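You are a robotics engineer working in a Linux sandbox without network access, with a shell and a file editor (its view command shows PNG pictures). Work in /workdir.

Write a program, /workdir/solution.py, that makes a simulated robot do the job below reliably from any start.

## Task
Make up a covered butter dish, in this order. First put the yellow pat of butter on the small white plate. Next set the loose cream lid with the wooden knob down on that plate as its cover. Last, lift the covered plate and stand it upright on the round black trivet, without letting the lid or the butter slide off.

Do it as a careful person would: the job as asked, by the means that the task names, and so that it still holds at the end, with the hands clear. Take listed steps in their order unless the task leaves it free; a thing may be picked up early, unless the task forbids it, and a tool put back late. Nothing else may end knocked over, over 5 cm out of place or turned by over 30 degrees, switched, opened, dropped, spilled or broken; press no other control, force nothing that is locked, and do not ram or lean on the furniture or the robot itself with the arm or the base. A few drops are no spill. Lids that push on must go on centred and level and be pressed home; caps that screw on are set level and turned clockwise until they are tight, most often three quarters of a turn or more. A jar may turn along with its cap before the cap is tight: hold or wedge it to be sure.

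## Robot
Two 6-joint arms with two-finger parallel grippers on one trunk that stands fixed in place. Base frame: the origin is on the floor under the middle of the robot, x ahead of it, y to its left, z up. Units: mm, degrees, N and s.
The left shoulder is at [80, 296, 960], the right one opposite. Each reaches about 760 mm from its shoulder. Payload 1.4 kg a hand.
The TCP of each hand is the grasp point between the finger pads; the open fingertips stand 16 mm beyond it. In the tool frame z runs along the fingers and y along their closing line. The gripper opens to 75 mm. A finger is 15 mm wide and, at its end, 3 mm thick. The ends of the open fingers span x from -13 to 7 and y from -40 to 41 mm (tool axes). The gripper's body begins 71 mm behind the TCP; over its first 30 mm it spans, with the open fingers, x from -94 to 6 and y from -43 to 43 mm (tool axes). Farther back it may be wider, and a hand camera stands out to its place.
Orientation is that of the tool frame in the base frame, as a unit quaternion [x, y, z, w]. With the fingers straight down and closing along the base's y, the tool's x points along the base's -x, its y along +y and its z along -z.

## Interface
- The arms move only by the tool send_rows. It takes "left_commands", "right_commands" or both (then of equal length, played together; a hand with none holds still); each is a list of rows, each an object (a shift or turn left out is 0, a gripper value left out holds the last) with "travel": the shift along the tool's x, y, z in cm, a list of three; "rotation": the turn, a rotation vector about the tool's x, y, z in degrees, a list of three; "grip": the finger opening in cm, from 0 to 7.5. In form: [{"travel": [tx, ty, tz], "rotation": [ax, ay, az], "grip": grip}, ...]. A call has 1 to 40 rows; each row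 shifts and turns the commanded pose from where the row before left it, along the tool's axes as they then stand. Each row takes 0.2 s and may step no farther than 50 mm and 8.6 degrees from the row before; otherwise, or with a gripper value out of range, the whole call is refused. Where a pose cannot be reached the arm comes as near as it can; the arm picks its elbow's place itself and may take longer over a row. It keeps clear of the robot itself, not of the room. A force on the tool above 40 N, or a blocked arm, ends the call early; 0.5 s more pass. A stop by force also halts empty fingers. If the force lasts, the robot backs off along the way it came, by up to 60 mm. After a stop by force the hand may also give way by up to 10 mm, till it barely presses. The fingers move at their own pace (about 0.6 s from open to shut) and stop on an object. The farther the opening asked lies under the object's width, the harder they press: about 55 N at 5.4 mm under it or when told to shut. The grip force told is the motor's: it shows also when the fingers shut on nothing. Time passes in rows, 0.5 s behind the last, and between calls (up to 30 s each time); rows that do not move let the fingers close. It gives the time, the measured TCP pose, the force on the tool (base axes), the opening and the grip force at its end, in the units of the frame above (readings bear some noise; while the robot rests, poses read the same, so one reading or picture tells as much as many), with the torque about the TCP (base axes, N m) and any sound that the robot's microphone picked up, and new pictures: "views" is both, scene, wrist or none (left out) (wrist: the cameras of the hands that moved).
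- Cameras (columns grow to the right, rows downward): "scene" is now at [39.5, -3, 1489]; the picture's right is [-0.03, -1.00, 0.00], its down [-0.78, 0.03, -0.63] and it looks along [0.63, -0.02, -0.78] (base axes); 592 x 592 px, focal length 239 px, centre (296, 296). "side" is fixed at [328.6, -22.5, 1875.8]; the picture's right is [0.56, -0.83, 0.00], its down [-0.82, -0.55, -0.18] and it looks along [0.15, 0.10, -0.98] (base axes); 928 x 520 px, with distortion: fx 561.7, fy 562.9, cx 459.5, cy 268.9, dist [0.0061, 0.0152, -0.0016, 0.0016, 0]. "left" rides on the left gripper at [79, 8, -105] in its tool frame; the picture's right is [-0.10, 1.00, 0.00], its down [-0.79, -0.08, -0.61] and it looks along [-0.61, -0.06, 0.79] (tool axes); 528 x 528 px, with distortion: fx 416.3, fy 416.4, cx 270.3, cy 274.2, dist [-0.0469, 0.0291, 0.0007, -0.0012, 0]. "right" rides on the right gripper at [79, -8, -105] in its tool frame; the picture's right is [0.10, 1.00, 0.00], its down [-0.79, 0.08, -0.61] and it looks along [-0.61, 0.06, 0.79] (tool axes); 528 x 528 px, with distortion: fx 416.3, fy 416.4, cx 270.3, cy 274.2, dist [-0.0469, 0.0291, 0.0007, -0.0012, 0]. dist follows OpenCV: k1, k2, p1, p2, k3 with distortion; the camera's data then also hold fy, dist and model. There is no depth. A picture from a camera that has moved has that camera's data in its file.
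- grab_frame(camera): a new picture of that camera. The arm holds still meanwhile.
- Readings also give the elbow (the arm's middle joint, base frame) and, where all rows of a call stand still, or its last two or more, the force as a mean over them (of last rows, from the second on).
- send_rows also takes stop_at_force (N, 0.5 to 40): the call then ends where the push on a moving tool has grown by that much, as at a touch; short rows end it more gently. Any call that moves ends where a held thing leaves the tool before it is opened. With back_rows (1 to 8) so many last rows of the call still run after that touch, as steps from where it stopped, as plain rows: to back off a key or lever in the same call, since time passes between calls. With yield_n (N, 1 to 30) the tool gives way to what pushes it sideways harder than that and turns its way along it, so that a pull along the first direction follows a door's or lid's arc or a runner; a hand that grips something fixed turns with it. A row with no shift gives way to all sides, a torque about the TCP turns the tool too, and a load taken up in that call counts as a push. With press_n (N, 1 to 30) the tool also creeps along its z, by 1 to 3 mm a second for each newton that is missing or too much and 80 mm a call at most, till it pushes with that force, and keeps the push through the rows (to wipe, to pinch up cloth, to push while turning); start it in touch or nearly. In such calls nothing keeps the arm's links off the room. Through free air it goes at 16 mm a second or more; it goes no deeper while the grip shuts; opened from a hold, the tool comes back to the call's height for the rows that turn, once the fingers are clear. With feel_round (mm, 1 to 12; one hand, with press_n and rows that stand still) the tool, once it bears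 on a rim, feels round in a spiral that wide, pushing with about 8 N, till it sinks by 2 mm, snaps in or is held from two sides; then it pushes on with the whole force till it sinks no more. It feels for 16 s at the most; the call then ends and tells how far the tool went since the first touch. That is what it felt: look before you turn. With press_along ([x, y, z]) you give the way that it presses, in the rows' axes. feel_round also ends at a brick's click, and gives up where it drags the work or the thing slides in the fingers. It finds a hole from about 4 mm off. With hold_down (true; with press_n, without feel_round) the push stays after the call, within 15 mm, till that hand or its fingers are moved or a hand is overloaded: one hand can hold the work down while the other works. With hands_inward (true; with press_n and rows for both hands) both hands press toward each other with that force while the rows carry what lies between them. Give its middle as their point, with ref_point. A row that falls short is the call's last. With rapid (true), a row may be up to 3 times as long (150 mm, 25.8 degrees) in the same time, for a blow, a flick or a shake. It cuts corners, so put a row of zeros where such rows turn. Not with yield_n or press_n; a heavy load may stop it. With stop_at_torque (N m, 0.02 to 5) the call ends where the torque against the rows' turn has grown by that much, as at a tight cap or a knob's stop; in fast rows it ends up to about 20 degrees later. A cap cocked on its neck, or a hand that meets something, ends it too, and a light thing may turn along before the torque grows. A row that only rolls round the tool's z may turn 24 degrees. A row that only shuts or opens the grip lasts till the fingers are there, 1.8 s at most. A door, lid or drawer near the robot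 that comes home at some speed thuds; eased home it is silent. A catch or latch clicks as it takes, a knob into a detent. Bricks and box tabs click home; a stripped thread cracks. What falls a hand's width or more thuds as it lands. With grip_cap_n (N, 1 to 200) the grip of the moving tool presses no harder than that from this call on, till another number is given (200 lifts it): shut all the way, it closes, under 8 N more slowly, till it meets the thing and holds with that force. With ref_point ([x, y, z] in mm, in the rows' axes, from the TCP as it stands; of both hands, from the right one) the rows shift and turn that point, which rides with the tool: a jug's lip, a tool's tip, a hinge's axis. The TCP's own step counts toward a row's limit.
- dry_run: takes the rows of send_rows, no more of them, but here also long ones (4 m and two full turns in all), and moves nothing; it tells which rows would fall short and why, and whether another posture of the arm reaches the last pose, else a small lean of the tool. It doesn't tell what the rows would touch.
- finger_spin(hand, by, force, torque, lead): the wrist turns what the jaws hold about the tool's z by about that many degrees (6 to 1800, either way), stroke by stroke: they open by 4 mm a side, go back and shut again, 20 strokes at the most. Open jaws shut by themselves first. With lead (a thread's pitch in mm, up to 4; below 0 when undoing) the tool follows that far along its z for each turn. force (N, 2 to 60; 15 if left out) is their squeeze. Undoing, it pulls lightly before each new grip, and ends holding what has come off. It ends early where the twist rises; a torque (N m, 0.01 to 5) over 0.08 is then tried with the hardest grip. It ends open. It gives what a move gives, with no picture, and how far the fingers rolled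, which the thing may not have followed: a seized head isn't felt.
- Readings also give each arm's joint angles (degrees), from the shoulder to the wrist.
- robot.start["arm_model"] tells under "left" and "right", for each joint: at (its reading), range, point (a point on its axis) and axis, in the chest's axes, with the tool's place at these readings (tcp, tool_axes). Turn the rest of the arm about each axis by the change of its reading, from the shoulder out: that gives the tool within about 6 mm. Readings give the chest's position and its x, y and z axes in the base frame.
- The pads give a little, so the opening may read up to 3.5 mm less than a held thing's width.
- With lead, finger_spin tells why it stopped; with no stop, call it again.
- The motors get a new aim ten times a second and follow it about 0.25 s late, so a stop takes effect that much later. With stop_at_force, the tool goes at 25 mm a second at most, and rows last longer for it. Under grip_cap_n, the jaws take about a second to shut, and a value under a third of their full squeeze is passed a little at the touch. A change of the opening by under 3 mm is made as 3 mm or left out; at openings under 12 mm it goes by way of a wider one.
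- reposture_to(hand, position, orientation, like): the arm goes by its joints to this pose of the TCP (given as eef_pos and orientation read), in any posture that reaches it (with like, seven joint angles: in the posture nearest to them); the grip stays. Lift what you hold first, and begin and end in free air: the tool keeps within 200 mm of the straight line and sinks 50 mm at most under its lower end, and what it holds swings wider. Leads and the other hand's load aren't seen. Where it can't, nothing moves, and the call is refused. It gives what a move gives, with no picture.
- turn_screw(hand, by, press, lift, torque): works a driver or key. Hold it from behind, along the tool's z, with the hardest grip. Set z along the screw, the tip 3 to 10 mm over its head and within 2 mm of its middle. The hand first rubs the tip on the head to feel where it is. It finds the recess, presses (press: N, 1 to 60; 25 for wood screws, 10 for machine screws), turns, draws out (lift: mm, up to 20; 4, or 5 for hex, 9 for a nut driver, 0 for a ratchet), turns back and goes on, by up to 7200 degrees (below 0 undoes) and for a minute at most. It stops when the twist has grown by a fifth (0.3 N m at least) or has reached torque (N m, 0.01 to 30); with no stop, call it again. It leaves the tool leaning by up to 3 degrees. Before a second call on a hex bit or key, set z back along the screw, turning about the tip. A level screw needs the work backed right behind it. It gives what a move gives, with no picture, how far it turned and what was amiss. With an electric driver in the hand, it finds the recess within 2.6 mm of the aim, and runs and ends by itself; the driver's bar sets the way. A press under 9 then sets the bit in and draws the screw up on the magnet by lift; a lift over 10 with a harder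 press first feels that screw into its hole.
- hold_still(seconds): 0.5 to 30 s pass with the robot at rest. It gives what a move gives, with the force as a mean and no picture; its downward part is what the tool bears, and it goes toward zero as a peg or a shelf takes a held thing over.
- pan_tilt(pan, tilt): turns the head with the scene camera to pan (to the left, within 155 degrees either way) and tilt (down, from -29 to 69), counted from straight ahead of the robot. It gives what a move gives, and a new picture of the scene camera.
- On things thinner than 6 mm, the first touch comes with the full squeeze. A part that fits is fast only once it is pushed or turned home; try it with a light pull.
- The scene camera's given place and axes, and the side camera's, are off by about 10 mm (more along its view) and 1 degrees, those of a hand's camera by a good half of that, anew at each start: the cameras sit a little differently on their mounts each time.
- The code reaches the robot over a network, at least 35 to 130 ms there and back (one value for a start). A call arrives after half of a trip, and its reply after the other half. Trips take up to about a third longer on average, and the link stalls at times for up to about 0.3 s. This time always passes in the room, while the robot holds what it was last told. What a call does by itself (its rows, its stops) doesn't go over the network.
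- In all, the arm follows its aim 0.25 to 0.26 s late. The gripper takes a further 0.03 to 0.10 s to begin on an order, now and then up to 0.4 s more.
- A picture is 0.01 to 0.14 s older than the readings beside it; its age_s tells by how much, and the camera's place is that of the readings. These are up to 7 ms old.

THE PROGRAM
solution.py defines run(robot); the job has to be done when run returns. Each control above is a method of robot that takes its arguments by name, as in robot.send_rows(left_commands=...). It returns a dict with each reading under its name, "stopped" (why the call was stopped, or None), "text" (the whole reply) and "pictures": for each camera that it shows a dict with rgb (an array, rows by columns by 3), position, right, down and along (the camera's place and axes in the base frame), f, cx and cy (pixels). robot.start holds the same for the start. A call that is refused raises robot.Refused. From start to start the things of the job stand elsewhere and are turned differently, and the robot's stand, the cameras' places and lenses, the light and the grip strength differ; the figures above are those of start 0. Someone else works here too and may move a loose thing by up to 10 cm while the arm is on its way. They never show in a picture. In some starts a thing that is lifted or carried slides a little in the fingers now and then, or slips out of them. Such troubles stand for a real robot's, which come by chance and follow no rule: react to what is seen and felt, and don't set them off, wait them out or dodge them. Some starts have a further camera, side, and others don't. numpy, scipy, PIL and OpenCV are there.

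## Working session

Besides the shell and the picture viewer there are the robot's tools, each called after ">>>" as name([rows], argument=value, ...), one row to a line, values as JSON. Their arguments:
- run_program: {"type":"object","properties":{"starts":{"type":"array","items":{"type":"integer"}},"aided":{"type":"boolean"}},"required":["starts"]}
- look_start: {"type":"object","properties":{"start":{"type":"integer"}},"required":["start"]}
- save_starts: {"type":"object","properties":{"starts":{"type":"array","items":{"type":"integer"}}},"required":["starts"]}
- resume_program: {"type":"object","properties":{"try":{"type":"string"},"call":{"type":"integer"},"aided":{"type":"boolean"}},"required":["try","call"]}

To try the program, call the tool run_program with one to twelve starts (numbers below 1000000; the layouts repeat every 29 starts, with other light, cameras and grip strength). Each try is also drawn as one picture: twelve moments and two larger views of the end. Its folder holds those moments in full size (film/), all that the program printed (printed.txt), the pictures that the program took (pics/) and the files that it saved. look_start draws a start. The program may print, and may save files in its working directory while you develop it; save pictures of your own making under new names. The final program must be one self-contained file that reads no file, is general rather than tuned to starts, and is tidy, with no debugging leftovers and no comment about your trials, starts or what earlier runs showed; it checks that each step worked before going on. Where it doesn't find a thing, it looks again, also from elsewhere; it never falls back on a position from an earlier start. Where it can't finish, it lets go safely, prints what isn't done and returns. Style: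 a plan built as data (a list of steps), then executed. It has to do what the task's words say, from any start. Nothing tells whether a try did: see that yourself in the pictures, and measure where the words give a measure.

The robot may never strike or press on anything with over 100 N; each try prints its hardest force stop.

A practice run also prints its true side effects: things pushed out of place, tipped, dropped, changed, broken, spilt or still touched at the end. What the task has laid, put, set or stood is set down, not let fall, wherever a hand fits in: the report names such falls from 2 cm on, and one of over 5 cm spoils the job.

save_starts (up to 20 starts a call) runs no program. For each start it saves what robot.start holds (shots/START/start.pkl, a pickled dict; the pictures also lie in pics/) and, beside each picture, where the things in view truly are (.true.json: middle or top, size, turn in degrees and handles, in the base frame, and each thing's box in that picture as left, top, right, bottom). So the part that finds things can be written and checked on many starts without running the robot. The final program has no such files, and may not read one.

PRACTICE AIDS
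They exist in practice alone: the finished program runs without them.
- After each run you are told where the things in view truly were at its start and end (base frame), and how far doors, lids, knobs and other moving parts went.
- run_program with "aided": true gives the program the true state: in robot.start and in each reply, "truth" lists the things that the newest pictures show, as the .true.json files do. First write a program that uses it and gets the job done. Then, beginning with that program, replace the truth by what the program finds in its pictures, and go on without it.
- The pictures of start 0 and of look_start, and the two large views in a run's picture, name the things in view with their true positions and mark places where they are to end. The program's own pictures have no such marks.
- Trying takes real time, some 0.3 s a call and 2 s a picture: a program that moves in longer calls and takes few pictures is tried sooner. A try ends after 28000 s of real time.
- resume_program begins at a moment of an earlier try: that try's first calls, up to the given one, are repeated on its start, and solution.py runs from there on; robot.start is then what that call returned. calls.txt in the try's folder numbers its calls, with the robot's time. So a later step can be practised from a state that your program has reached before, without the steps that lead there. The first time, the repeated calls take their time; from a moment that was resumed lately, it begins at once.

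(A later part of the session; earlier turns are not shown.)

```bash
cd /workdir/dev; cat src/a_geo.py src/b_vision.py
```

```text
"""Make up a covered butter dish: butter on the plate, lid on the plate, plate on the trivet.

PLAN lists the steps and Job carries them out, looking over the counter after each one.
The things are found by fitting their outlines to the pictures of the head and hand cameras.
Every fit also corrects the arms' joint readings. Units are mm, degrees and N.
"""
from collections import Counter
from dataclasses import dataclass, replace
from itertools import product
from typing import Callable, NamedTuple

import cv2
import numpy as np
from scipy.spatial.transform import Rotation

UP = np.array([0., 0., 1.])
SIDES = {'left': 1, 'right': -1}


class Setback(Exception):
    """A step did not go as planned and has to be begun again."""


# ---------------------------------------------------------------- geometry

def turn(vector):
    """The matrix of a rotation vector."""
    return cv2.Rodrigues(np.radians(np.asarray(vector, float)))[0]


def turn_vector(R):
    return Rotation.from_matrix(R).as_rotvec(degrees=True)


def norm(v):
    return np.linalg.norm(v, axis=-1)


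def unit(v):
    return v / np.maximum(norm(v), 1e-9)[..., None]


def wrap(angle):
    return (angle + 180) % 360 - 180


def heading(v):
    return np.degrees(np.arctan2(v[1], v[0]))


def toward(yaw):
    return turn(yaw * UP)[:, 0]


def facing(yaw, lean, roll=0):
    """Tool axes with the fingers leaning from straight down toward the heading yaw."""
    return turn(yaw * UP) @ turn([0, -lean, 0]) @ np.diag([-1., 1., -1.]) @ turn(roll * UP)


class Pose(NamedTuple):
    p: np.ndarray
    R: np.ndarray

    def __matmul__(self, other):
        return Pose(self.p + self.R @ other.p, self.R @ other.R)

    def inverse(self):
        return Pose(-self.R.T @ self.p, self.R.T)

    def apply(self, points):
        return np.asarray(points) @ self.R.T + self.p

    def raised(self, height):
        return Pose(self.p + height * UP, self.R)

    def backed(self, distance):
        return Pose(self.p - distance * self.R[:, 2], self.R)

    def nudged(self, step):
        return Pose(self.p + step[:3], turn(step[3:]) @ self.R)

    def minus(self, other):
        return np.r_[self.p - other.p, turn_vector(self.R @ other.R.T)]

    def tilt(self):
        return np.degrees(np.arccos(np.clip(self.R[2, 2], -1, 1)))

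    def tipping(self):
        """The pose without its turn about its own axis."""
        return Pose(self.p, turn(self.tilt() * unit(np.cross(UP, self.R[:, 2]))))


def cheapest(choices):
    return min(choices, key=lambda choice: choice[0])


def upright(position, yaw=0):
    return Pose(np.asarray(position, float), turn(yaw * UP))


def apart(a, b):
    return norm((a.p - b.p)[:2])


class Kinematics:
    """One arm: base yaw, three pitch joints, wrist yaw and wrist roll."""

    def __init__(self, start, side):
        model, used = start['arm_model'][side], [0, 1, 3, 4, 5, 6]
        chest = Pose(np.array(start['chest position']), np.array(start['chest axes']).T)
        self.at, self.limits = np.array(model['at'])[used], np.array(model['range'])[used]
        self.points = points = chest.apply(model['point'])[used]
        self.axes = axes = unit(np.array(model['axis'])[used] @ chest.R.T)
        self.tool = Pose(chest.apply(model['tcp']),
                         Rotation.from_matrix(chest.R @ np.array(model['tool_axes']).T).as_matrix())
        along = np.linalg.lstsq(np.c_[axes[4], -axes[5]], points[5] - points[4], rcond=None)[0]
        wrist = points[5] + along[1] * axes[5]
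        self.wrist = self.tool.inverse().apply(wrist)
        self.base = points[0] * [1, 1, 0]
        self.shoulder = np.array([norm((points[1] - self.base)[:2]), points[1][2]])
        self.links = norm(np.diff([*points[1:4], wrist], axis=0))
        across = np.cross(UP, toward(self.bearing(wrist)))
        z = self.tool.R[:, 2]
        self.signs = np.sign(np.sum(axes * [UP, across, across, across, np.cross(z, across), z], 1))
        self.zero = self.at - self.signs * self.angles(self.tool)

    def bearing(self, point):
        return heading(point - self.base)

    def angles(self, pose):
        """The joint angles for a tool pose, counted from an arm that points straight up."""
        wrist = pose.apply(self.wrist) - self.base
        out, (x, y, z) = unit(wrist * [1, 1, 0]), pose.R.T
        pitch = np.arctan2(z @ out, z[2])
        upper, fore, hand = self.links
        r, h = [wrist @ out, wrist[2]] - self.shoulder - hand * np.array([np.sin(pitch), np.cos(pitch)])
        elbow = np.arccos(np.clip((r ** 2 + h ** 2 - upper ** 2 - fore ** 2) / (2 * upper * fore), -1, 1))
        lift = np.arctan2(r, h) - np.arctan2(fore * np.sin(elbow), upper + fore * np.cos(elbow))
        under = np.cos(pitch) * out - np.sin(pitch) * UP
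        rest = [lift, elbow, pitch - lift - elbow, np.arcsin(z[1] * out[0] - z[0] * out[1]),
                np.arctan2(-under @ y, under @ x)]
        return np.r_[heading(wrist), wrap(np.degrees(rest))]

    def solve(self, pose):
        return self.zero + self.signs * self.angles(pose)

    def margin(self, joints):
        """Degrees left to a stretched elbow, or three times those to a joint's limit if that is less."""
        elbow = self.signs[2] * (joints[2] - self.zero[2])
        return min(elbow - 12, 3 * np.min(np.minimum(joints - self.limits[:, 0], self.limits[:, 1] - joints)))

    def chain(self, joints):
        """The tool's pose, and each joint's axis and a point on it."""
        link, axes, points = upright([0, 0, 0]), [], []
        for axis, point, angle in zip(self.axes, self.points, joints - self.at):
            axes.append(link.R @ axis)
            points.append(link.apply(point))
            R = turn(axis * angle)
            link = link @ Pose(point - R @ point, R)
        return link @ self.tool, np.array(axes), np.array(points)

    def pose(self, joints):
        return self.chain(joints)[0]


# ---------------------------------------------------------------- outlines in pictures

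def rings(profile, count=72):
    """Points on a turned shape, from pairs of radius and height."""
    a = np.linspace(0, 2 * np.pi, count, endpoint=False)
    return np.concatenate([np.c_[r * np.cos(a), r * np.sin(a), np.full(count, z)] for r, z in profile])


def rounded_block(size, radius):
    corner = np.array(size) / 2 - radius + radius * unit(np.array(list(product((0, .5, 1), repeat=3))[1:]))
    return np.concatenate([corner * signs for signs in product((1, -1), repeat=3)]) + UP * size[2] / 2


# How well a step in (brightness, yellowness, redness) from outside to inside fits an edge.
def pale(step):
    return np.maximum(step[..., 0], -0.5 * step[..., 0]) + 3 * step[..., 1]


def yellow(step):
    return step[..., 1]


def brown(step):
    return step[..., 1] + step[..., 2]


def dark(step):
    return -step[..., 0]


class Part(NamedTuple):
    """A convex part of a thing, in a frame at the middle of the thing's base."""
    cloud: np.ndarray
    contrast: Callable
    samples: int
    tints: tuple        # the least and the most that its colour differs from the colour around it
    motley: float = 1   # how uneven the yellowness around it may be


SHAPES = {
    'trivet': [Part(rings([(88, 13), (88.5, 18)]), dark, 80, ((-3, -.12, -.08), (-.12, .12, .08)))],
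    'plate': [Part(rings([(79.5, 20.2), (69.4, 11.1), (40, 0)]), pale, 80, ((-.8, .02, -.05), (2, .25, .1)))],
    'lid': [Part(rings([(55.2, 1.3), (55, 16.6), (50.3, 21.6), (10, 27.5)]), pale, 70,
                 ((-.8, .01, -.05), (2, .35, .1))),
            Part(rings([(8.7, 36), (10.2, 37.4), (10.2, 40.6), (9.3, 43.2)], 24), brown, 20,
                 ((-1.5, .08, .05), (.2, .8, .4)))],
    'butter': [Part(rounded_block((45, 39.5, 22.9), 5), yellow, 60, ((-.9, .22, -.06), (.8, .8, .16)), .12)],
}
# The corners of a shut finger's outline in the tool frame.
FINGER = np.array([[7.1, 20.7, -45.6], [6.9, 7.3, -13.2], [6.9, 2, 16], [3, 0, 16],
                   [-9.5, 0, 10.3], [-45.1, 0, -43]])


def cloud(shape):
    return np.concatenate([part.cloud for part in shape])


# Each thing's radius and height.
EXTENTS = {name: (norm(cloud(shape)[:, :2]).max(), cloud(shape)[:, 2].max()) for name, shape in SHAPES.items()}


def given_pose(picture):
    axes = np.c_[picture['right'], picture['down'], picture['along']]
    return Pose(np.array(picture['position'], float), Rotation.from_matrix(axes).as_matrix())


class Fit(NamedTuple):
    pose: Pose
    score: float        # the share of the outline that lies on edges
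    merit: float        # the score, lessened for an unlikely pose
    covariance: np.ndarray
    width: float        # in pixels


class View:
    """A picture, the pose of its camera and the parts of it that are known to be hidden."""

    def __init__(self, picture, pose):
        self.pose = pose
        self.focal = np.array([picture['f'], picture.get('fy', picture['f'])])
        self.centre = np.array([picture['cx'], picture['cy']])
        self.distortion = picture.get('dist', np.zeros(5))
        rgb = cv2.GaussianBlur(np.asarray(picture['rgb'], np.float32), (0, 0), 0.7)
        r, g, b = np.log(rgb + 20).transpose(2, 0, 1)
        self.colours = np.dstack([(r + g + b) / 3, (r + g) / 2 - b, r - g])
        self.size, self.glare = np.array(r.shape[::-1]), rgb.min(2) > 243
        self.hidden, self.sought = np.zeros(r.shape, np.uint8), set()

    def lens(self, points):
        """The pixels of points that are given in the camera's frame."""
        x, y = np.moveaxis(np.clip(points[..., :2] / np.maximum(points[..., 2:], 1), -3, 3), -1, 0)
        k1, k2, p1, p2, k3 = self.distortion
        r = x * x + y * y
        gain = 1 + r * (k1 + r * (k2 + r * k3))
        return np.stack([x * gain + 2 * p1 * x * y + p2 * (r + 2 * x * x),
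                         y * gain + p1 * (r + 2 * y * y) + 2 * p2 * x * y], -1) * self.focal + self.centre

    def project(self, points):
        return self.lens((points - self.pose.p) @ self.pose.R)

    def width(self, shape, pose):
        return np.ptp(self.project(pose.apply(shape[0].cloud)), axis=0).max()

    def hide(self, points, margin=3):
        hull = cv2.convexHull(self.project(points).round().astype(np.int32))
        cv2.fillPoly(self.hidden, [hull], 1)
        cv2.polylines(self.hidden, [hull], True, 1, 2 * margin)

    def under(self, mask, pixels):
        column, row = np.moveaxis(np.clip(pixels, 0, self.size - 1).astype(int), -1, 0)
        return mask[row, column] > 0

    def shows(self, pixels):
        return np.all((pixels > 3) & (pixels < self.size - 4), -1) & ~self.under(self.hidden, pixels)

    def sample(self, pixels, colours=None):
        grid = pixels.reshape(len(pixels), -1, 2).astype(np.float32)
        values = cv2.remap(self.colours if colours is None else colours, grid[..., 0], grid[..., 1],
                           cv2.INTER_LINEAR, borderMode=cv2.BORDER_REPLICATE)
        return values.reshape(*pixels.shape[:-1], 3)

    def edges(self, pixels, normals, reach, contrast):
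        """The best edge within reach along each normal, and a weight from 0 to 1 for it."""
        steps, sideways = np.arange(-reach - 2., reach + 3), np.arange(-2., 3)
        strips = (pixels[:, None, None] + steps[:, None, None] * normals[:, None, None]
                  + sideways[:, None] * (normals[:, ::-1] * [-1, 1])[:, None, None])
        profile = self.sample(strips).mean(2)
        strength = contrast(profile[:, :-2] - profile[:, 2:])
        before, here, after, steps = strength[:, :-2], strength[:, 1:-1], strength[:, 2:], steps[2:-2]
        peaks = np.where((here >= before) & (here > after) & (here > 0), here, 0)
        best = np.arange(len(pixels)), np.argmax(peaks * np.exp(-0.5 * (steps / (0.8 * reach + 1)) ** 2), 1)
        between = 0.5 * (before - after) / np.minimum(before - 2 * here + after, -1e-6)
        offsets = steps[best[1]] + np.clip(between[best], -.5, .5)
        return pixels + offsets[:, None] * normals, peaks[best] / (peaks[best] + 0.03)

    def outline(self, part, pose, count):
        """Points of a part that lie on its outline, and the outward normals there."""
        pixels = self.project(pose.apply(part.cloud)).astype(np.float32)
        hull = cv2.convexHull(pixels, returnPoints=False, clockwise=False).ravel()
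        hull = np.r_[hull, hull[0]]
        sides = np.diff(pixels[hull], axis=0)
        ends = np.r_[0, np.cumsum(norm(sides) + 1e-6)]
        place = np.interp((np.arange(count) + .5) * ends[-1] / count, ends, np.arange(len(ends)))
        side, share = place.astype(int), place[:, None] % 1
        points = part.cloud[hull[side]] * (1 - share) + part.cloud[hull[side + 1]] * share
        return points, unit(sides[side, ::-1] * [1, -1])

    def outlines(self, shape, pose, share=1.):
        """Each part with what the later parts leave uncovered of its outline."""
        covers = []
        for part in reversed(shape):
            points, normals = self.outline(part, pose, int(share * part.samples))
            pixels = self.project(pose.apply(points))
            free = np.ones(len(points), bool)
            for border, outward in covers:
                free &= np.max(np.sum((pixels[:, None] - border) * outward, 2), 1) > 1
            covers.append((pixels, normals))
            if free.any():
                yield part, points[free], normals[free]

    def refine(self, shape, pose, expected, spread, reaches):
        """Draw an outline onto the edges nearby; spread is the covariance about the expected pose."""
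        prior = np.linalg.inv(spread)
        for reach in reaches:
            found = []
            for part, points, normals in self.outlines(shape, pose):
                pixels = self.project(pose.apply(points))
                found.append((points, normals, self.shows(pixels), self.under(self.glare, pixels - 2 * normals),
                              *self.edges(pixels, normals, reach, part.contrast)))
            points, normals, shown, glaring, edges, weights = map(np.concatenate, zip(*found))
            weights = weights * shown
            for _ in range(3):
                placed = pose.apply(points)
                pixels = self.project(placed + np.r_[np.zeros((1, 3)), 0.1 * np.eye(3)][:, None])
                miss = np.sum((pixels[0] - edges) * normals, 1)
                slope = 10 * np.sum((pixels[1:] - pixels[0]) * normals, 2).T
                J = np.c_[slope, np.radians(np.cross(placed - pose.p, slope))]
                weighted = J.T * (weights / (1 + (miss / (0.3 * reach)) ** 2)) ** 2
                information = weighted @ J + prior
                pose = pose.nudged(-np.linalg.solve(information, weighted @ miss + prior @ pose.minus(expected)))
        # An edge that is lost in glare does not count against the fit.
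        matches, offset = weights * np.exp(-0.5 * (miss / 0.9) ** 2), pose.minus(expected)
        score = matches.sum() / max(np.where(glaring, np.minimum(matches / 0.7, 1), shown).sum(), 0.4 * len(shown))
        merit = score - 0.006 * offset @ prior @ offset
        return Fit(pose, score, merit, np.linalg.inv(information), self.width(shape, pose))

    def tint(self, part, pose):
        """The colour inside a part's outline less that around it, and how uneven the latter is."""
        pixels = self.project(pose.apply(self.outline(part, pose, part.samples)[0]))
        middle = pixels.mean(0)
        inside, around = (np.concatenate([middle + scale * (pixels - middle) for scale in scales])
                          for scales in ((.6, .75), (1.3, 1.5)))
        inside, around = inside[self.shows(inside)], around[self.shows(around)]
        if min(len(inside), len(around)) < 9:
            return np.mean(part.tints, 0), 0
        tinted = ~self.under(self.glare, inside)
        inside, around = self.sample(inside[tinted] if tinted.mean() > 0.3 else inside), self.sample(around)
        ground = np.median(around, 0)
        return np.median(inside, 0) - ground, np.percentile(np.abs(around - ground)[:, 1], 75)

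    def coloured_like(self, shape, pose):
        tints = [(part, *self.tint(part, pose)) for part in shape]
        return all(np.all(np.clip(tint, *part.tints) == tint) and motley < part.motley for part, tint, motley in tints)

    def search(self, shape, seeds, spread, tries=4000, keep=6):
        """Fits of a shape near any of the seed poses, the best first."""
        gap = float(np.clip(self.width(shape, seeds[len(seeds) // 2]) / 25, 1.5, 8))
        blurred = cv2.GaussianBlur(self.colours, (0, 0), gap / 3)
        steps = np.random.default_rng(0).normal(size=(max(tries // len(seeds), 150), 6))
        steps[0] = 0
        steps = steps @ np.linalg.cholesky(spread).T
        turns = Rotation.from_rotvec(steps[:, 3:], degrees=True).as_matrix()
        hits = []
        for seed in seeds:
            scores = 0
            for part, points, normals in self.outlines(shape, seed, 0.5):
                pixels = self.project(points @ (turns @ seed.R).transpose(0, 2, 1) + seed.p + steps[:, None, :3])
                step = part.contrast(self.sample(pixels - gap * normals, blurred)
                                     - self.sample(pixels + gap * normals, blurred))
                shown = self.shows(pixels)
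                scores += np.sum(shown * step / (np.abs(step) + 0.1), 1) / np.maximum(shown.sum(1), len(points) / 2)
            hits += [(scores[i], seed.nudged(steps[i]), seed) for i in np.argsort(-scores)[:keep // len(seeds) + 1]]
        hits.sort(key=lambda hit: -hit[0])
        reaches = [max(2, round(gap * share)) for share in (1.8, 1.2, .8, .5, .3, .2)]
        fits = [self.refine(shape, pose, seed, spread, reaches) for _, pose, seed in hits[:keep]]
        fits.append(self.refine(shape, seeds[0], seeds[0], spread, (3, 2, 2)))
        return sorted(fits, key=lambda fit: -fit.merit)


def seek(view, name, seeds, spread, quick=False):
    """Fits of a thing near the seed poses, however it is turned about its own axis."""
    yaws, spin = (range(0, 180, 30), 12) if name == 'butter' else ([0], 0.1)
    seeds = [seed @ upright([0, 0, 0], yaw) for seed in seeds for yaw in yaws]
    spread = spread + np.diag([0, 0, 0, 0, 0, spin ** 2])
    return view.search(SHAPES[name], seeds, spread, *((4000, 6) if quick else (30000, 20)))


def seek_leaning(view, name, fit):
    """A clearly better fit with the thing leaning, as it may after a fall; None if there is none."""
    if fit.score > 0.72 or fit.width < 30:
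        return None
    best = seek(view, name, [fit.pose], np.diag([13., 13, 10, 11, 11, 0]) ** 2)[0]
    better = best.score > fit.score + 0.13 and best.merit > 0.6 and view.coloured_like(SHAPES[name], best.pose)
    return best if better and best.pose.tilt() > 7 and best.pose.p[2] > fit.pose.p[2] - 8 else None


def fingers(opening, corners=FINGER):
    return [(corners + [0, opening / 2, 0]) * [1, sign, 1] for sign in (1, -1)]


def fit_mount(view, nominal, opening):
    """A hand camera's pose in the tool frame, from the outlines of the fingers, and the fit's score."""
    points, ahead = [], []
    for sign, corners in zip((1, -1), fingers(opening)):
        for a, b, count in zip(corners, corners[1:], (8, 8, 1, 4, 10)):
            points.extend(np.linspace(a, b, count + 2)[1:-1])
            ahead.extend([sign * unit(b - a)] * count)
    points = np.array(points)

    def project(mount, shift=0):
        return view.lens((points + shift - mount.p) @ mount.R)

    normals = unit(project(nominal, np.array(ahead)) - project(nominal))[:, ::-1] * [-1, 1]
    shifts = np.array(list(product(range(-15, 16), range(-14, 15), range(-16, 17, 2)))) @ nominal.R.T
    pixels = project(nominal, -shifts[:, None])
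    step = dark(view.sample(pixels - 3 * normals) - view.sample(pixels + 3 * normals))
    mount = Pose(nominal.p + shifts[np.clip(step, 0, 0.5).sum(1).argmax()], nominal.R)
    prior = np.diag(np.repeat([8., 0.9], 3) ** -2)
    for reach in (8, 6, 4, 3, 2, 2):
        edges, weights = view.edges(project(mount), normals, reach, dark)
        for _ in range(3):
            miss = np.sum((project(mount) - edges) * normals, 1)
            J = np.array([np.sum((project(mount.nudged(nudge)) - project(mount)) * normals, 1) * 20
                          for nudge in 0.05 * np.eye(6)]).T
            weighted = J.T * (2 * weights / (1 + (miss / (0.3 * reach)) ** 2)) ** 2
            mount = mount.nudged(-np.linalg.solve(weighted @ J + prior, weighted @ miss + prior @ mount.minus(nominal)))
    return mount, np.mean(weights * np.exp(-0.5 * (miss / 0.7) ** 2))
```

```bash
cd /workdir/dev; cat src/c_chart.py src/d_arm.py src/e_plan.py
```

```text
# ---------------------------------------------------------------- where things are

# What a thing may rest on: the support, how near its middle, and how far over its base.
RESTS = {'butter': ('plate', 60, 6), 'lid': ('plate', 70, 13.6), 'plate': ('trivet', 70, 18)}


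class Chart:
    """A Kalman filter over the errors of joints and head camera, the counter's height and the things' places."""

    SLOTS = {'left': slice(0, 6), 'right': slice(6, 12), 'scene': slice(12, 18),
             **{name: slice(19 + 2 * i, 21 + 2 * i) for i, name in enumerate(SHAPES)}}
    COUNTER = 18
    STANDARD_HEIGHT = 910   # of a kitchen counter; the pictures correct it

    def __init__(self):
        self.state = np.r_[np.zeros(18), self.STANDARD_HEIGHT, np.zeros(8)]
        self.covariance = np.diag(np.r_[[2.2] * 12, 7, 7, 14, [.8] * 3, 8, [500] * 8] ** 2)
        self.yaws, self.askew = {}, {}

    def __getitem__(self, slot):
        return self.state[self.SLOTS[slot]]

    def __contains__(self, name):
        return name in self.yaws

    @property
    def counter(self):
        return self.state[self.COUNTER]

    def resting(self, name, place, yaw=0):
        """The pose that a thing has when it rests at this place."""
        support, within, rise = RESTS.get(name, (None, 0, 0))
        stacked = support in self and norm(place - self[support]) < within
        return upright([*place, self.pose(support).p[2] + rise if stacked else self.counter], yaw)

    def pose(self, name):
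        return self.askew.get(name) or self.resting(name, self[name], self.yaws[name])

    def gap(self, a, b):
        return norm(self[a] - self[b]) if a in self and b in self else np.inf

    def may_lean(self, name, place):
        """Whether a thing that is carried would lie partly on another one at this place."""
        return name in RESTS and any(20 < norm(place - self[other]) < EXTENTS[name][0] + EXTENTS[other][0]
                                     for other in self.yaws if other != name)

    def put(self, name, pose, doubt):
        slot = self.SLOTS[name]
        self.state[slot], self.yaws[name] = pose.p[:2], heading(pose.R[:, 0])
        self.covariance[slot], self.covariance[:, slot] = 0, 0
        self.loosen(name, [doubt ** 2] * 2)
        self.askew.pop(name, None)

    def forget(self, name):
        self.yaws.pop(name, None)

    def loosen(self, slot, variances):
        self.covariance[self.SLOTS[slot], self.SLOTS[slot]] += np.diag(variances)

    def correct(self, H, miss, noise):
        """Take in a measurement, unless it is too far off to be believed."""
        spread = H @ self.covariance @ H.T + noise
        if miss @ np.linalg.solve(spread, miss) > 30:
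            return False
        gain = np.linalg.solve(spread, H @ self.covariance).T
        self.state += gain @ miss
        self.covariance -= gain @ spread @ gain.T
        return True

    def jacobian(self, eye, name, point):
        """How the pose in which a camera sees a resting thing depends on the state."""
        H = np.zeros((6, len(self.state)))
        H[:, self.SLOTS[eye.name]] = -eye.motions(point)
        H[2, self.COUNTER] = 1
        if name:
            H[:2, self.SLOTS[name]] = np.eye(2)
        return H

    def spread(self, eye, name, point):
        """The covariance of the pose in which a camera is expected to see a thing."""
        H = self.jacobian(eye, name, point)
        return H @ self.covariance @ H.T

    @staticmethod
    def noise(eye, fit):
        ray = fit.pose.p - eye.camera.p
        noise = 0.5 * fit.covariance + np.diag([.5, .5, .7, *[.2 + 25 / fit.width] * 3]) ** 2
        noise[:3, :3] += np.outer(ray, ray) * (0.8 / fit.width) ** 2
        return noise

    def note(self, eye, name, fit):
        """Take in a sighting: of a thing where it was, of a moved thing, or of one that lies askew."""
        H, noise = self.jacobian(eye, name, fit.pose.p)[:5], self.noise(eye, fit)[:5, :5]
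        for moved in (False, True):
            if moved or name not in self:
                self.put(name, fit.pose, 100)
            self.loosen(name, [1, 1])
            expected = self.resting(name, self[name])
            miss = np.r_[fit.pose.p - expected.p, np.degrees(np.cross(UP, fit.pose.R[:, 2]))[:2]]
            if self.correct(H, miss, noise):
                self.yaws[name] = heading(fit.pose.R[:, 0])
                self.askew.pop(name, None)
                return
        self.askew[name] = fit.pose

    def note_held(self, eye, arm, expected, fit):
        """Take in a sighting of what another arm holds."""
        H = np.zeros((3, len(self.state)))
        H[:, self.SLOTS[arm.name]] = arm.motions(expected.p)[:3]
        H[:, self.SLOTS[eye.name]] = -eye.motions(expected.p)[:3]
        self.correct(H, fit.pose.p - expected.p, 2 * self.noise(eye, fit)[:3, :3] + np.eye(3))


def swings(axes, pivots, point):
    """The shift and turn at a point for one degree about each axis."""
    return np.r_[np.radians(np.cross(axes, point - pivots)).T, axes.T]


# ---------------------------------------------------------------- head and arms

class Head:
    """The scene camera on its pan and tilt joints."""

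    name = 'scene'

    def __init__(self, robot, chart):
        self.robot, self.chart = robot, chart
        self.given = given_pose(robot.start['pictures'][self.name])

    @property
    def camera(self):
        error = self.chart[self.name]
        return self.given @ Pose(error[:3], turn(error[3:]))

    def look(self, pan, tilt):
        picture = self.robot.pan_tilt(pan=pan, tilt=tilt)['pictures'][self.name]
        self.chart.loosen(self.name, [.2] * 3 + [.003] * 3)
        self.given = given_pose(picture)
        return View(picture, self.camera)

    def motions(self, point):
        """How a point that rides with the camera moves with each of its charted errors."""
        axes = self.given.R
        return np.c_[np.r_[axes, np.zeros((3, 3))], swings(axes.T, self.given.p, point)]


class Arm:
    """An arm with its hand camera. Poses are true ones: the readings corrected by the chart."""

    FRICTION = np.array([.1, .03, .35, .25, .1, .15])   # degrees that a joint trails its aim
    DRAG = np.array([0, .15, 0, 0, 0, 0])               # further degrees per N m of the hand's weight
    GIVE = np.array([0, .4, .8, 4.5, 4.5, 4.5])         # degrees per N m of load, shown in the readings
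    SAG = np.array([0, 0, 0, .9, .9, .9])               # degrees per N m, not shown in the readings
    HAND = 1, np.array([-44, 0, -130])                  # a mass and its centre in the tool frame
    EMPTY = 0, np.zeros(3)

    def __init__(self, robot, chart, name):
        self.robot, self.chart, self.name = robot, chart, name
        self.kinematics = Kinematics(robot.start, name)
        self.slack, self.lead, self.load = np.zeros(6), np.zeros(6), self.EMPTY
        self.read(robot.start)
        self.nominal = self.reading.inverse() @ given_pose(robot.start['pictures'][name])
        self.mount, self.mount_score, self.looked_from = self.nominal, 0, self.joints
        # The joints' errors mostly cancel at the fingertips.
        H = np.zeros((3, len(chart.state)))
        H[:, chart.SLOTS[name]] = self.motions(self.pose.p)[:3]
        chart.correct(H, np.zeros(3), 10 ** 2 * np.eye(3))

    def read(self, reply):
        self.reading = Pose(np.array(reply[f'{self.name}_eef_pos'], float),
                            Rotation.from_quat(reply[f'{self.name}_orientation']).as_matrix())
        self.joints = self.kinematics.solve(self.reading)
        self.opening = reply[f'{self.name}_opening']

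    def torques(self, joints, *loads):
        tool, axes, pivots = self.kinematics.chain(joints)
        moments = sum(np.cross(tool.apply(centre) - pivots, -0.00981 * mass * UP) for mass, centre in loads)
        return np.sum(axes * moments, 1)

    def error(self, joints):
        """True less read joint angles: the charted errors, and the wrist's sag under hand and load."""
        return self.chart[self.name] + self.SAG * self.torques(joints, self.HAND, self.load)

    @property
    def pose(self):
        return self.kinematics.pose(self.joints + self.error(self.joints))

    @property
    def camera(self):
        return self.pose @ self.mount

    def motions(self, point):
        """How a point that rides with the hand moves with each joint."""
        return swings(*self.kinematics.chain(self.joints)[1:], point)

    def joints_for(self, pose):
        joints = self.kinematics.solve(pose)
        return joints - self.error(joints)

    def margin(self, pose):
        joints = self.kinematics.solve(pose)
        return min(self.kinematics.margin(joints), self.kinematics.margin(joints - self.chart[self.name]))

    def send(self, rows, **options):
        reply = self.robot.send_rows(**{f'{self.name}_commands': rows}, **options)
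        self.read(reply)
        if reply['stopped']:
            self.slack = self.lead = np.zeros(6)
            raise Setback(f'the {self.name} arm was stopped: {reply["stopped"]}')

    def grip(self, opening, squeeze=None):
        options = {'grip_cap_n': squeeze} if squeeze else {}
        self.send([{'grip': opening / 10}] + [{}] * (6 if squeeze else 1), **options)

    def between(self, start, goal, share):
        """A pose on the way to a goal; the way swings round the arm's base."""
        base, bearing = self.kinematics.base, self.kinematics.bearing
        swing = wrap(bearing(goal.p) - bearing(start.p))

        def swung(pose, angle):
            return upright(base, angle) @ Pose(pose.p - base, pose.R)

        return swung(start.nudged(share * swung(goal, -swing).minus(start)), share * swing)

    def way(self, goal, pace):
        """Joint angles, row by row, that ease from here to a goal by at most pace mm a row."""
        start = self.pose
        change = np.abs(self.GIVE * self.torques(self.joints, self.load) + self.lead).max()
        for count in range(1 + int(change), 200):
            shares = np.linspace(0, 1, count + 1)
            shares = shares - 0.5 * np.sin(2 * np.pi * shares) / (2 * np.pi)
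            poses = [self.between(start, goal, share) for share in shares]
            way = np.array([self.joints_for(pose) for pose in poses])
            if min(map(self.margin, poses)) < min(0, self.margin(start)):
                way = way[0] + shares[:, None] * (way[-1] - way[0])
                poses = [self.kinematics.pose(joints) for joints in way]
            steps = np.array([b.minus(a) for a, b in zip(poses, poses[1:])])
            if max(norm(steps[:, :3]).max(), 6 * norm(steps[:, 3:]).max()) < pace:
                break
        return way - way[0] + self.joints

    def move(self, goal, pace=35):
        """Go toward a pose as far as the arm reaches, leading each joint by its friction and its load."""
        start = self.pose
        stops = (self.between(start, goal, share) for share in np.linspace(1, 0, 20, endpoint=False))
        goal = next((pose for pose in stops if self.margin(pose) > min(0, self.margin(start))), start)
        way = self.way(goal, pace)
        for first in range(0, len(way) - 1, 40):
            leg = way[first:first + 41]
            slack, aims = self.slack, [leg[0] + self.slack + self.lead]
            for before, after in zip(leg, leg[1:]):
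                friction = self.FRICTION + self.DRAG * np.abs(self.torques(after, self.HAND))
                slack = np.clip(slack + 3 * (after - before), -friction, friction)
                self.lead = self.lead + np.clip(-self.GIVE * self.torques(after, self.load) - self.lead, -1.5, 1.5)
                aims.append(after + slack + self.lead)
            poses = [self.kinematics.pose(aim) for aim in aims]
            steps = [a.inverse() @ b for a, b in zip(poses, poses[1:])]
            self.send([{'travel': (step.p / 10).tolist(), 'rotation': turn_vector(step.R).tolist()} for step in steps])
            self.slack = np.clip(aims[-1] - self.lead - self.joints, -friction, friction)

    def settle(self, goal, within, pace=12, tries=5):
        """Go to a pose and correct until the hand is within so many mm of it."""
        for _ in range(tries):
            miss = goal.minus(self.pose)
            if max(norm(miss[:3]), norm(miss[3:])) < within:
                break
            self.move(goal, pace)

    def set_down(self, goal):
        """Lower a load gently to a pose, and hand its weight over."""
        self.settle(goal.raised(6), 2, 4, tries=3)
        self.load = self.EMPTY
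        self.move(goal.raised(-1), 3)

    def look(self):
        """A picture of the hand camera, with the hand's own parts marked as hidden."""
        picture = self.robot.grab_frame(camera=self.name)['pictures'][self.name]
        view = View(picture, None)
        if self.load is self.EMPTY and self.opening > 35 and self.mount_score < 0.7:
            mount, score = fit_mount(view, self.nominal, self.opening)
            if score > self.mount_score:
                self.mount, self.mount_score = mount, score
        self.chart.loosen(self.name, 0.002 * np.abs(self.joints - self.looked_from) + 0.003)
        self.looked_from, tool = self.joints, self.pose
        view.pose = self.camera
        for finger in fingers(self.opening, np.r_[FINGER, [[-70, 0, -75], [7, 30, -65]]]):
            view.hide(tool.apply(finger))
        view.hidden[int(view.project(tool.apply([7, 0, -60]))[1]):] = 1
        return view

    def park(self):
        """Up, then out to the side, clear of the counter and of the head camera's sight."""
        sign = SIDES[self.name]
        goal = Pose(self.kinematics.base + 240 * toward(42 * sign) + 1030 * UP, facing(40 * sign, 15))
        if norm(goal.p - self.pose.p) > 40:
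            rise = self.chart.counter + 95 - self.pose.p[2]
            if rise > 10:
                self.move(self.pose.raised(rise))
            self.move(goal)

    def face(self, point, source):
        """Look at a point from near the arm's base, clear of the other arm's way there from a source."""
        base, posts = self.kinematics.base, []
        lanes = np.linspace(base * [1, -1, 0], [point, source], 12)
        for height, radius, aside in product((1110, 1060), (260, 210), range(10, 60, 10)):
            place = base + radius * toward(self.kinematics.bearing(point) + aside * SIDES[self.name]) + height * UP
            lean = np.degrees(np.arctan2(norm((point - place)[:2]) + 120, height - 880)) - 16
            post, room = Pose(place, facing(heading(point - place), lean)), norm((lanes - place)[..., :2]).min()
            posts.append((10 * max(15 - self.margin(post), 0) + max(280 - room, 0), post))
        self.move(cheapest(posts)[1])


# ---------------------------------------------------------------- the plan

def pinch(point, R, pad=(-1, 0, 7)):
    """The tool pose that has a spot of the finger pads at a point."""
    return Pose(point - R @ pad, R)


# Each kind of grip yields costs, and tool poses about a level thing at the origin.
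def grips_on_block(yaw, bearing, sign):
    for lean, face, skew in product((*range(15, 50, 5), 48, 51, 54), range(4), (0, -10, 10, -20, 20)):
        aside = wrap(yaw + 90 * face + skew - bearing)
        if abs(aside) < 50:
            yield (0.3 * abs(lean - 20) + 0.02 * skew ** 2 + 0.1 * abs(aside),
                   pinch(max(14, lean / 3) * UP, facing(bearing + aside, lean)))


def grips_on_knob(yaw, bearing, sign):
    for lean, skew in product(range(15, 60, 5), (0, -20, 20)):
        yield 0.3 * abs(lean - 20) + 0.2 * abs(skew), pinch(40 * UP, facing(bearing + skew, lean))


def grips_on_rim(yaw, bearing, sign):
    for lean, skew in product((58, 61), (0, -15, 15, -30, 30, -45, 45)):
        rim = 20.7 * UP - 78.7 * toward(bearing + skew)
        yield lean - 58 + 0.2 * abs(skew), pinch(rim, facing(bearing + skew, lean, -90 * sign), (-2, 0, 1))


@dataclass(frozen=True)
class Step:
    """One thing to be taken, carried and set down."""
    words: str
    thing: str
    onto: str | None        # None: the spot on the counter
    within: float           # how near the support's middle the thing has to end
    slant: float            # how far it may lean there
    grips: Callable
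    stations: dict          # the fingers' opening at each distance from the grip on the way in
    held: tuple             # the range of the opening with the thing between the fingers
    squeeze: float          # N
    mass: float             # kg
    height: float           # of the thing over the counter while it is carried
    pace: float             # mm a row while it is carried
    stride: float           # mm from one look at it to the next
    droop: float            # how far it may tip while it is carried
    leeway: tuple           # how far it may be set down short (mm) and leaning (degrees)
    riders: tuple = ()      # what is carried along
    spot: tuple = ()

    def aside(self, spot):
        return replace(self, words=f'set the {self.thing} aside', onto=None, spot=tuple(spot))


PLAN = [
    Step('put the butter on the plate', 'butter', 'plate', within=15, slant=25, grips=grips_on_block,
         stations={45: 70, 22: 70, 0: 70}, held=(30, 58), squeeze=3.5,
         mass=0.03, height=34, pace=18, stride=130, droop=40, leeway=(5, 10)),
    Step('cover the plate with the lid', 'lid', 'plate', within=10, slant=6, grips=grips_on_knob,
         stations={45: 46, 22: 46, 0: 46}, held=(6, 25), squeeze=35,
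         mass=0.08, height=42, pace=15, stride=130, droop=25, leeway=(0, 4)),
    Step('stand the covered plate on the trivet', 'plate', 'trivet', within=30, slant=6, grips=grips_on_rim,
         stations={45: 28, 24: 28, 11: 28, 0: 16}, held=(0.5, 9), squeeze=200,
         mass=0.4, height=31, pace=9, stride=55, droop=9, leeway=(22, 0), riders=('lid', 'butter')),
]
STEPS = {step.thing: step for step in PLAN}
```

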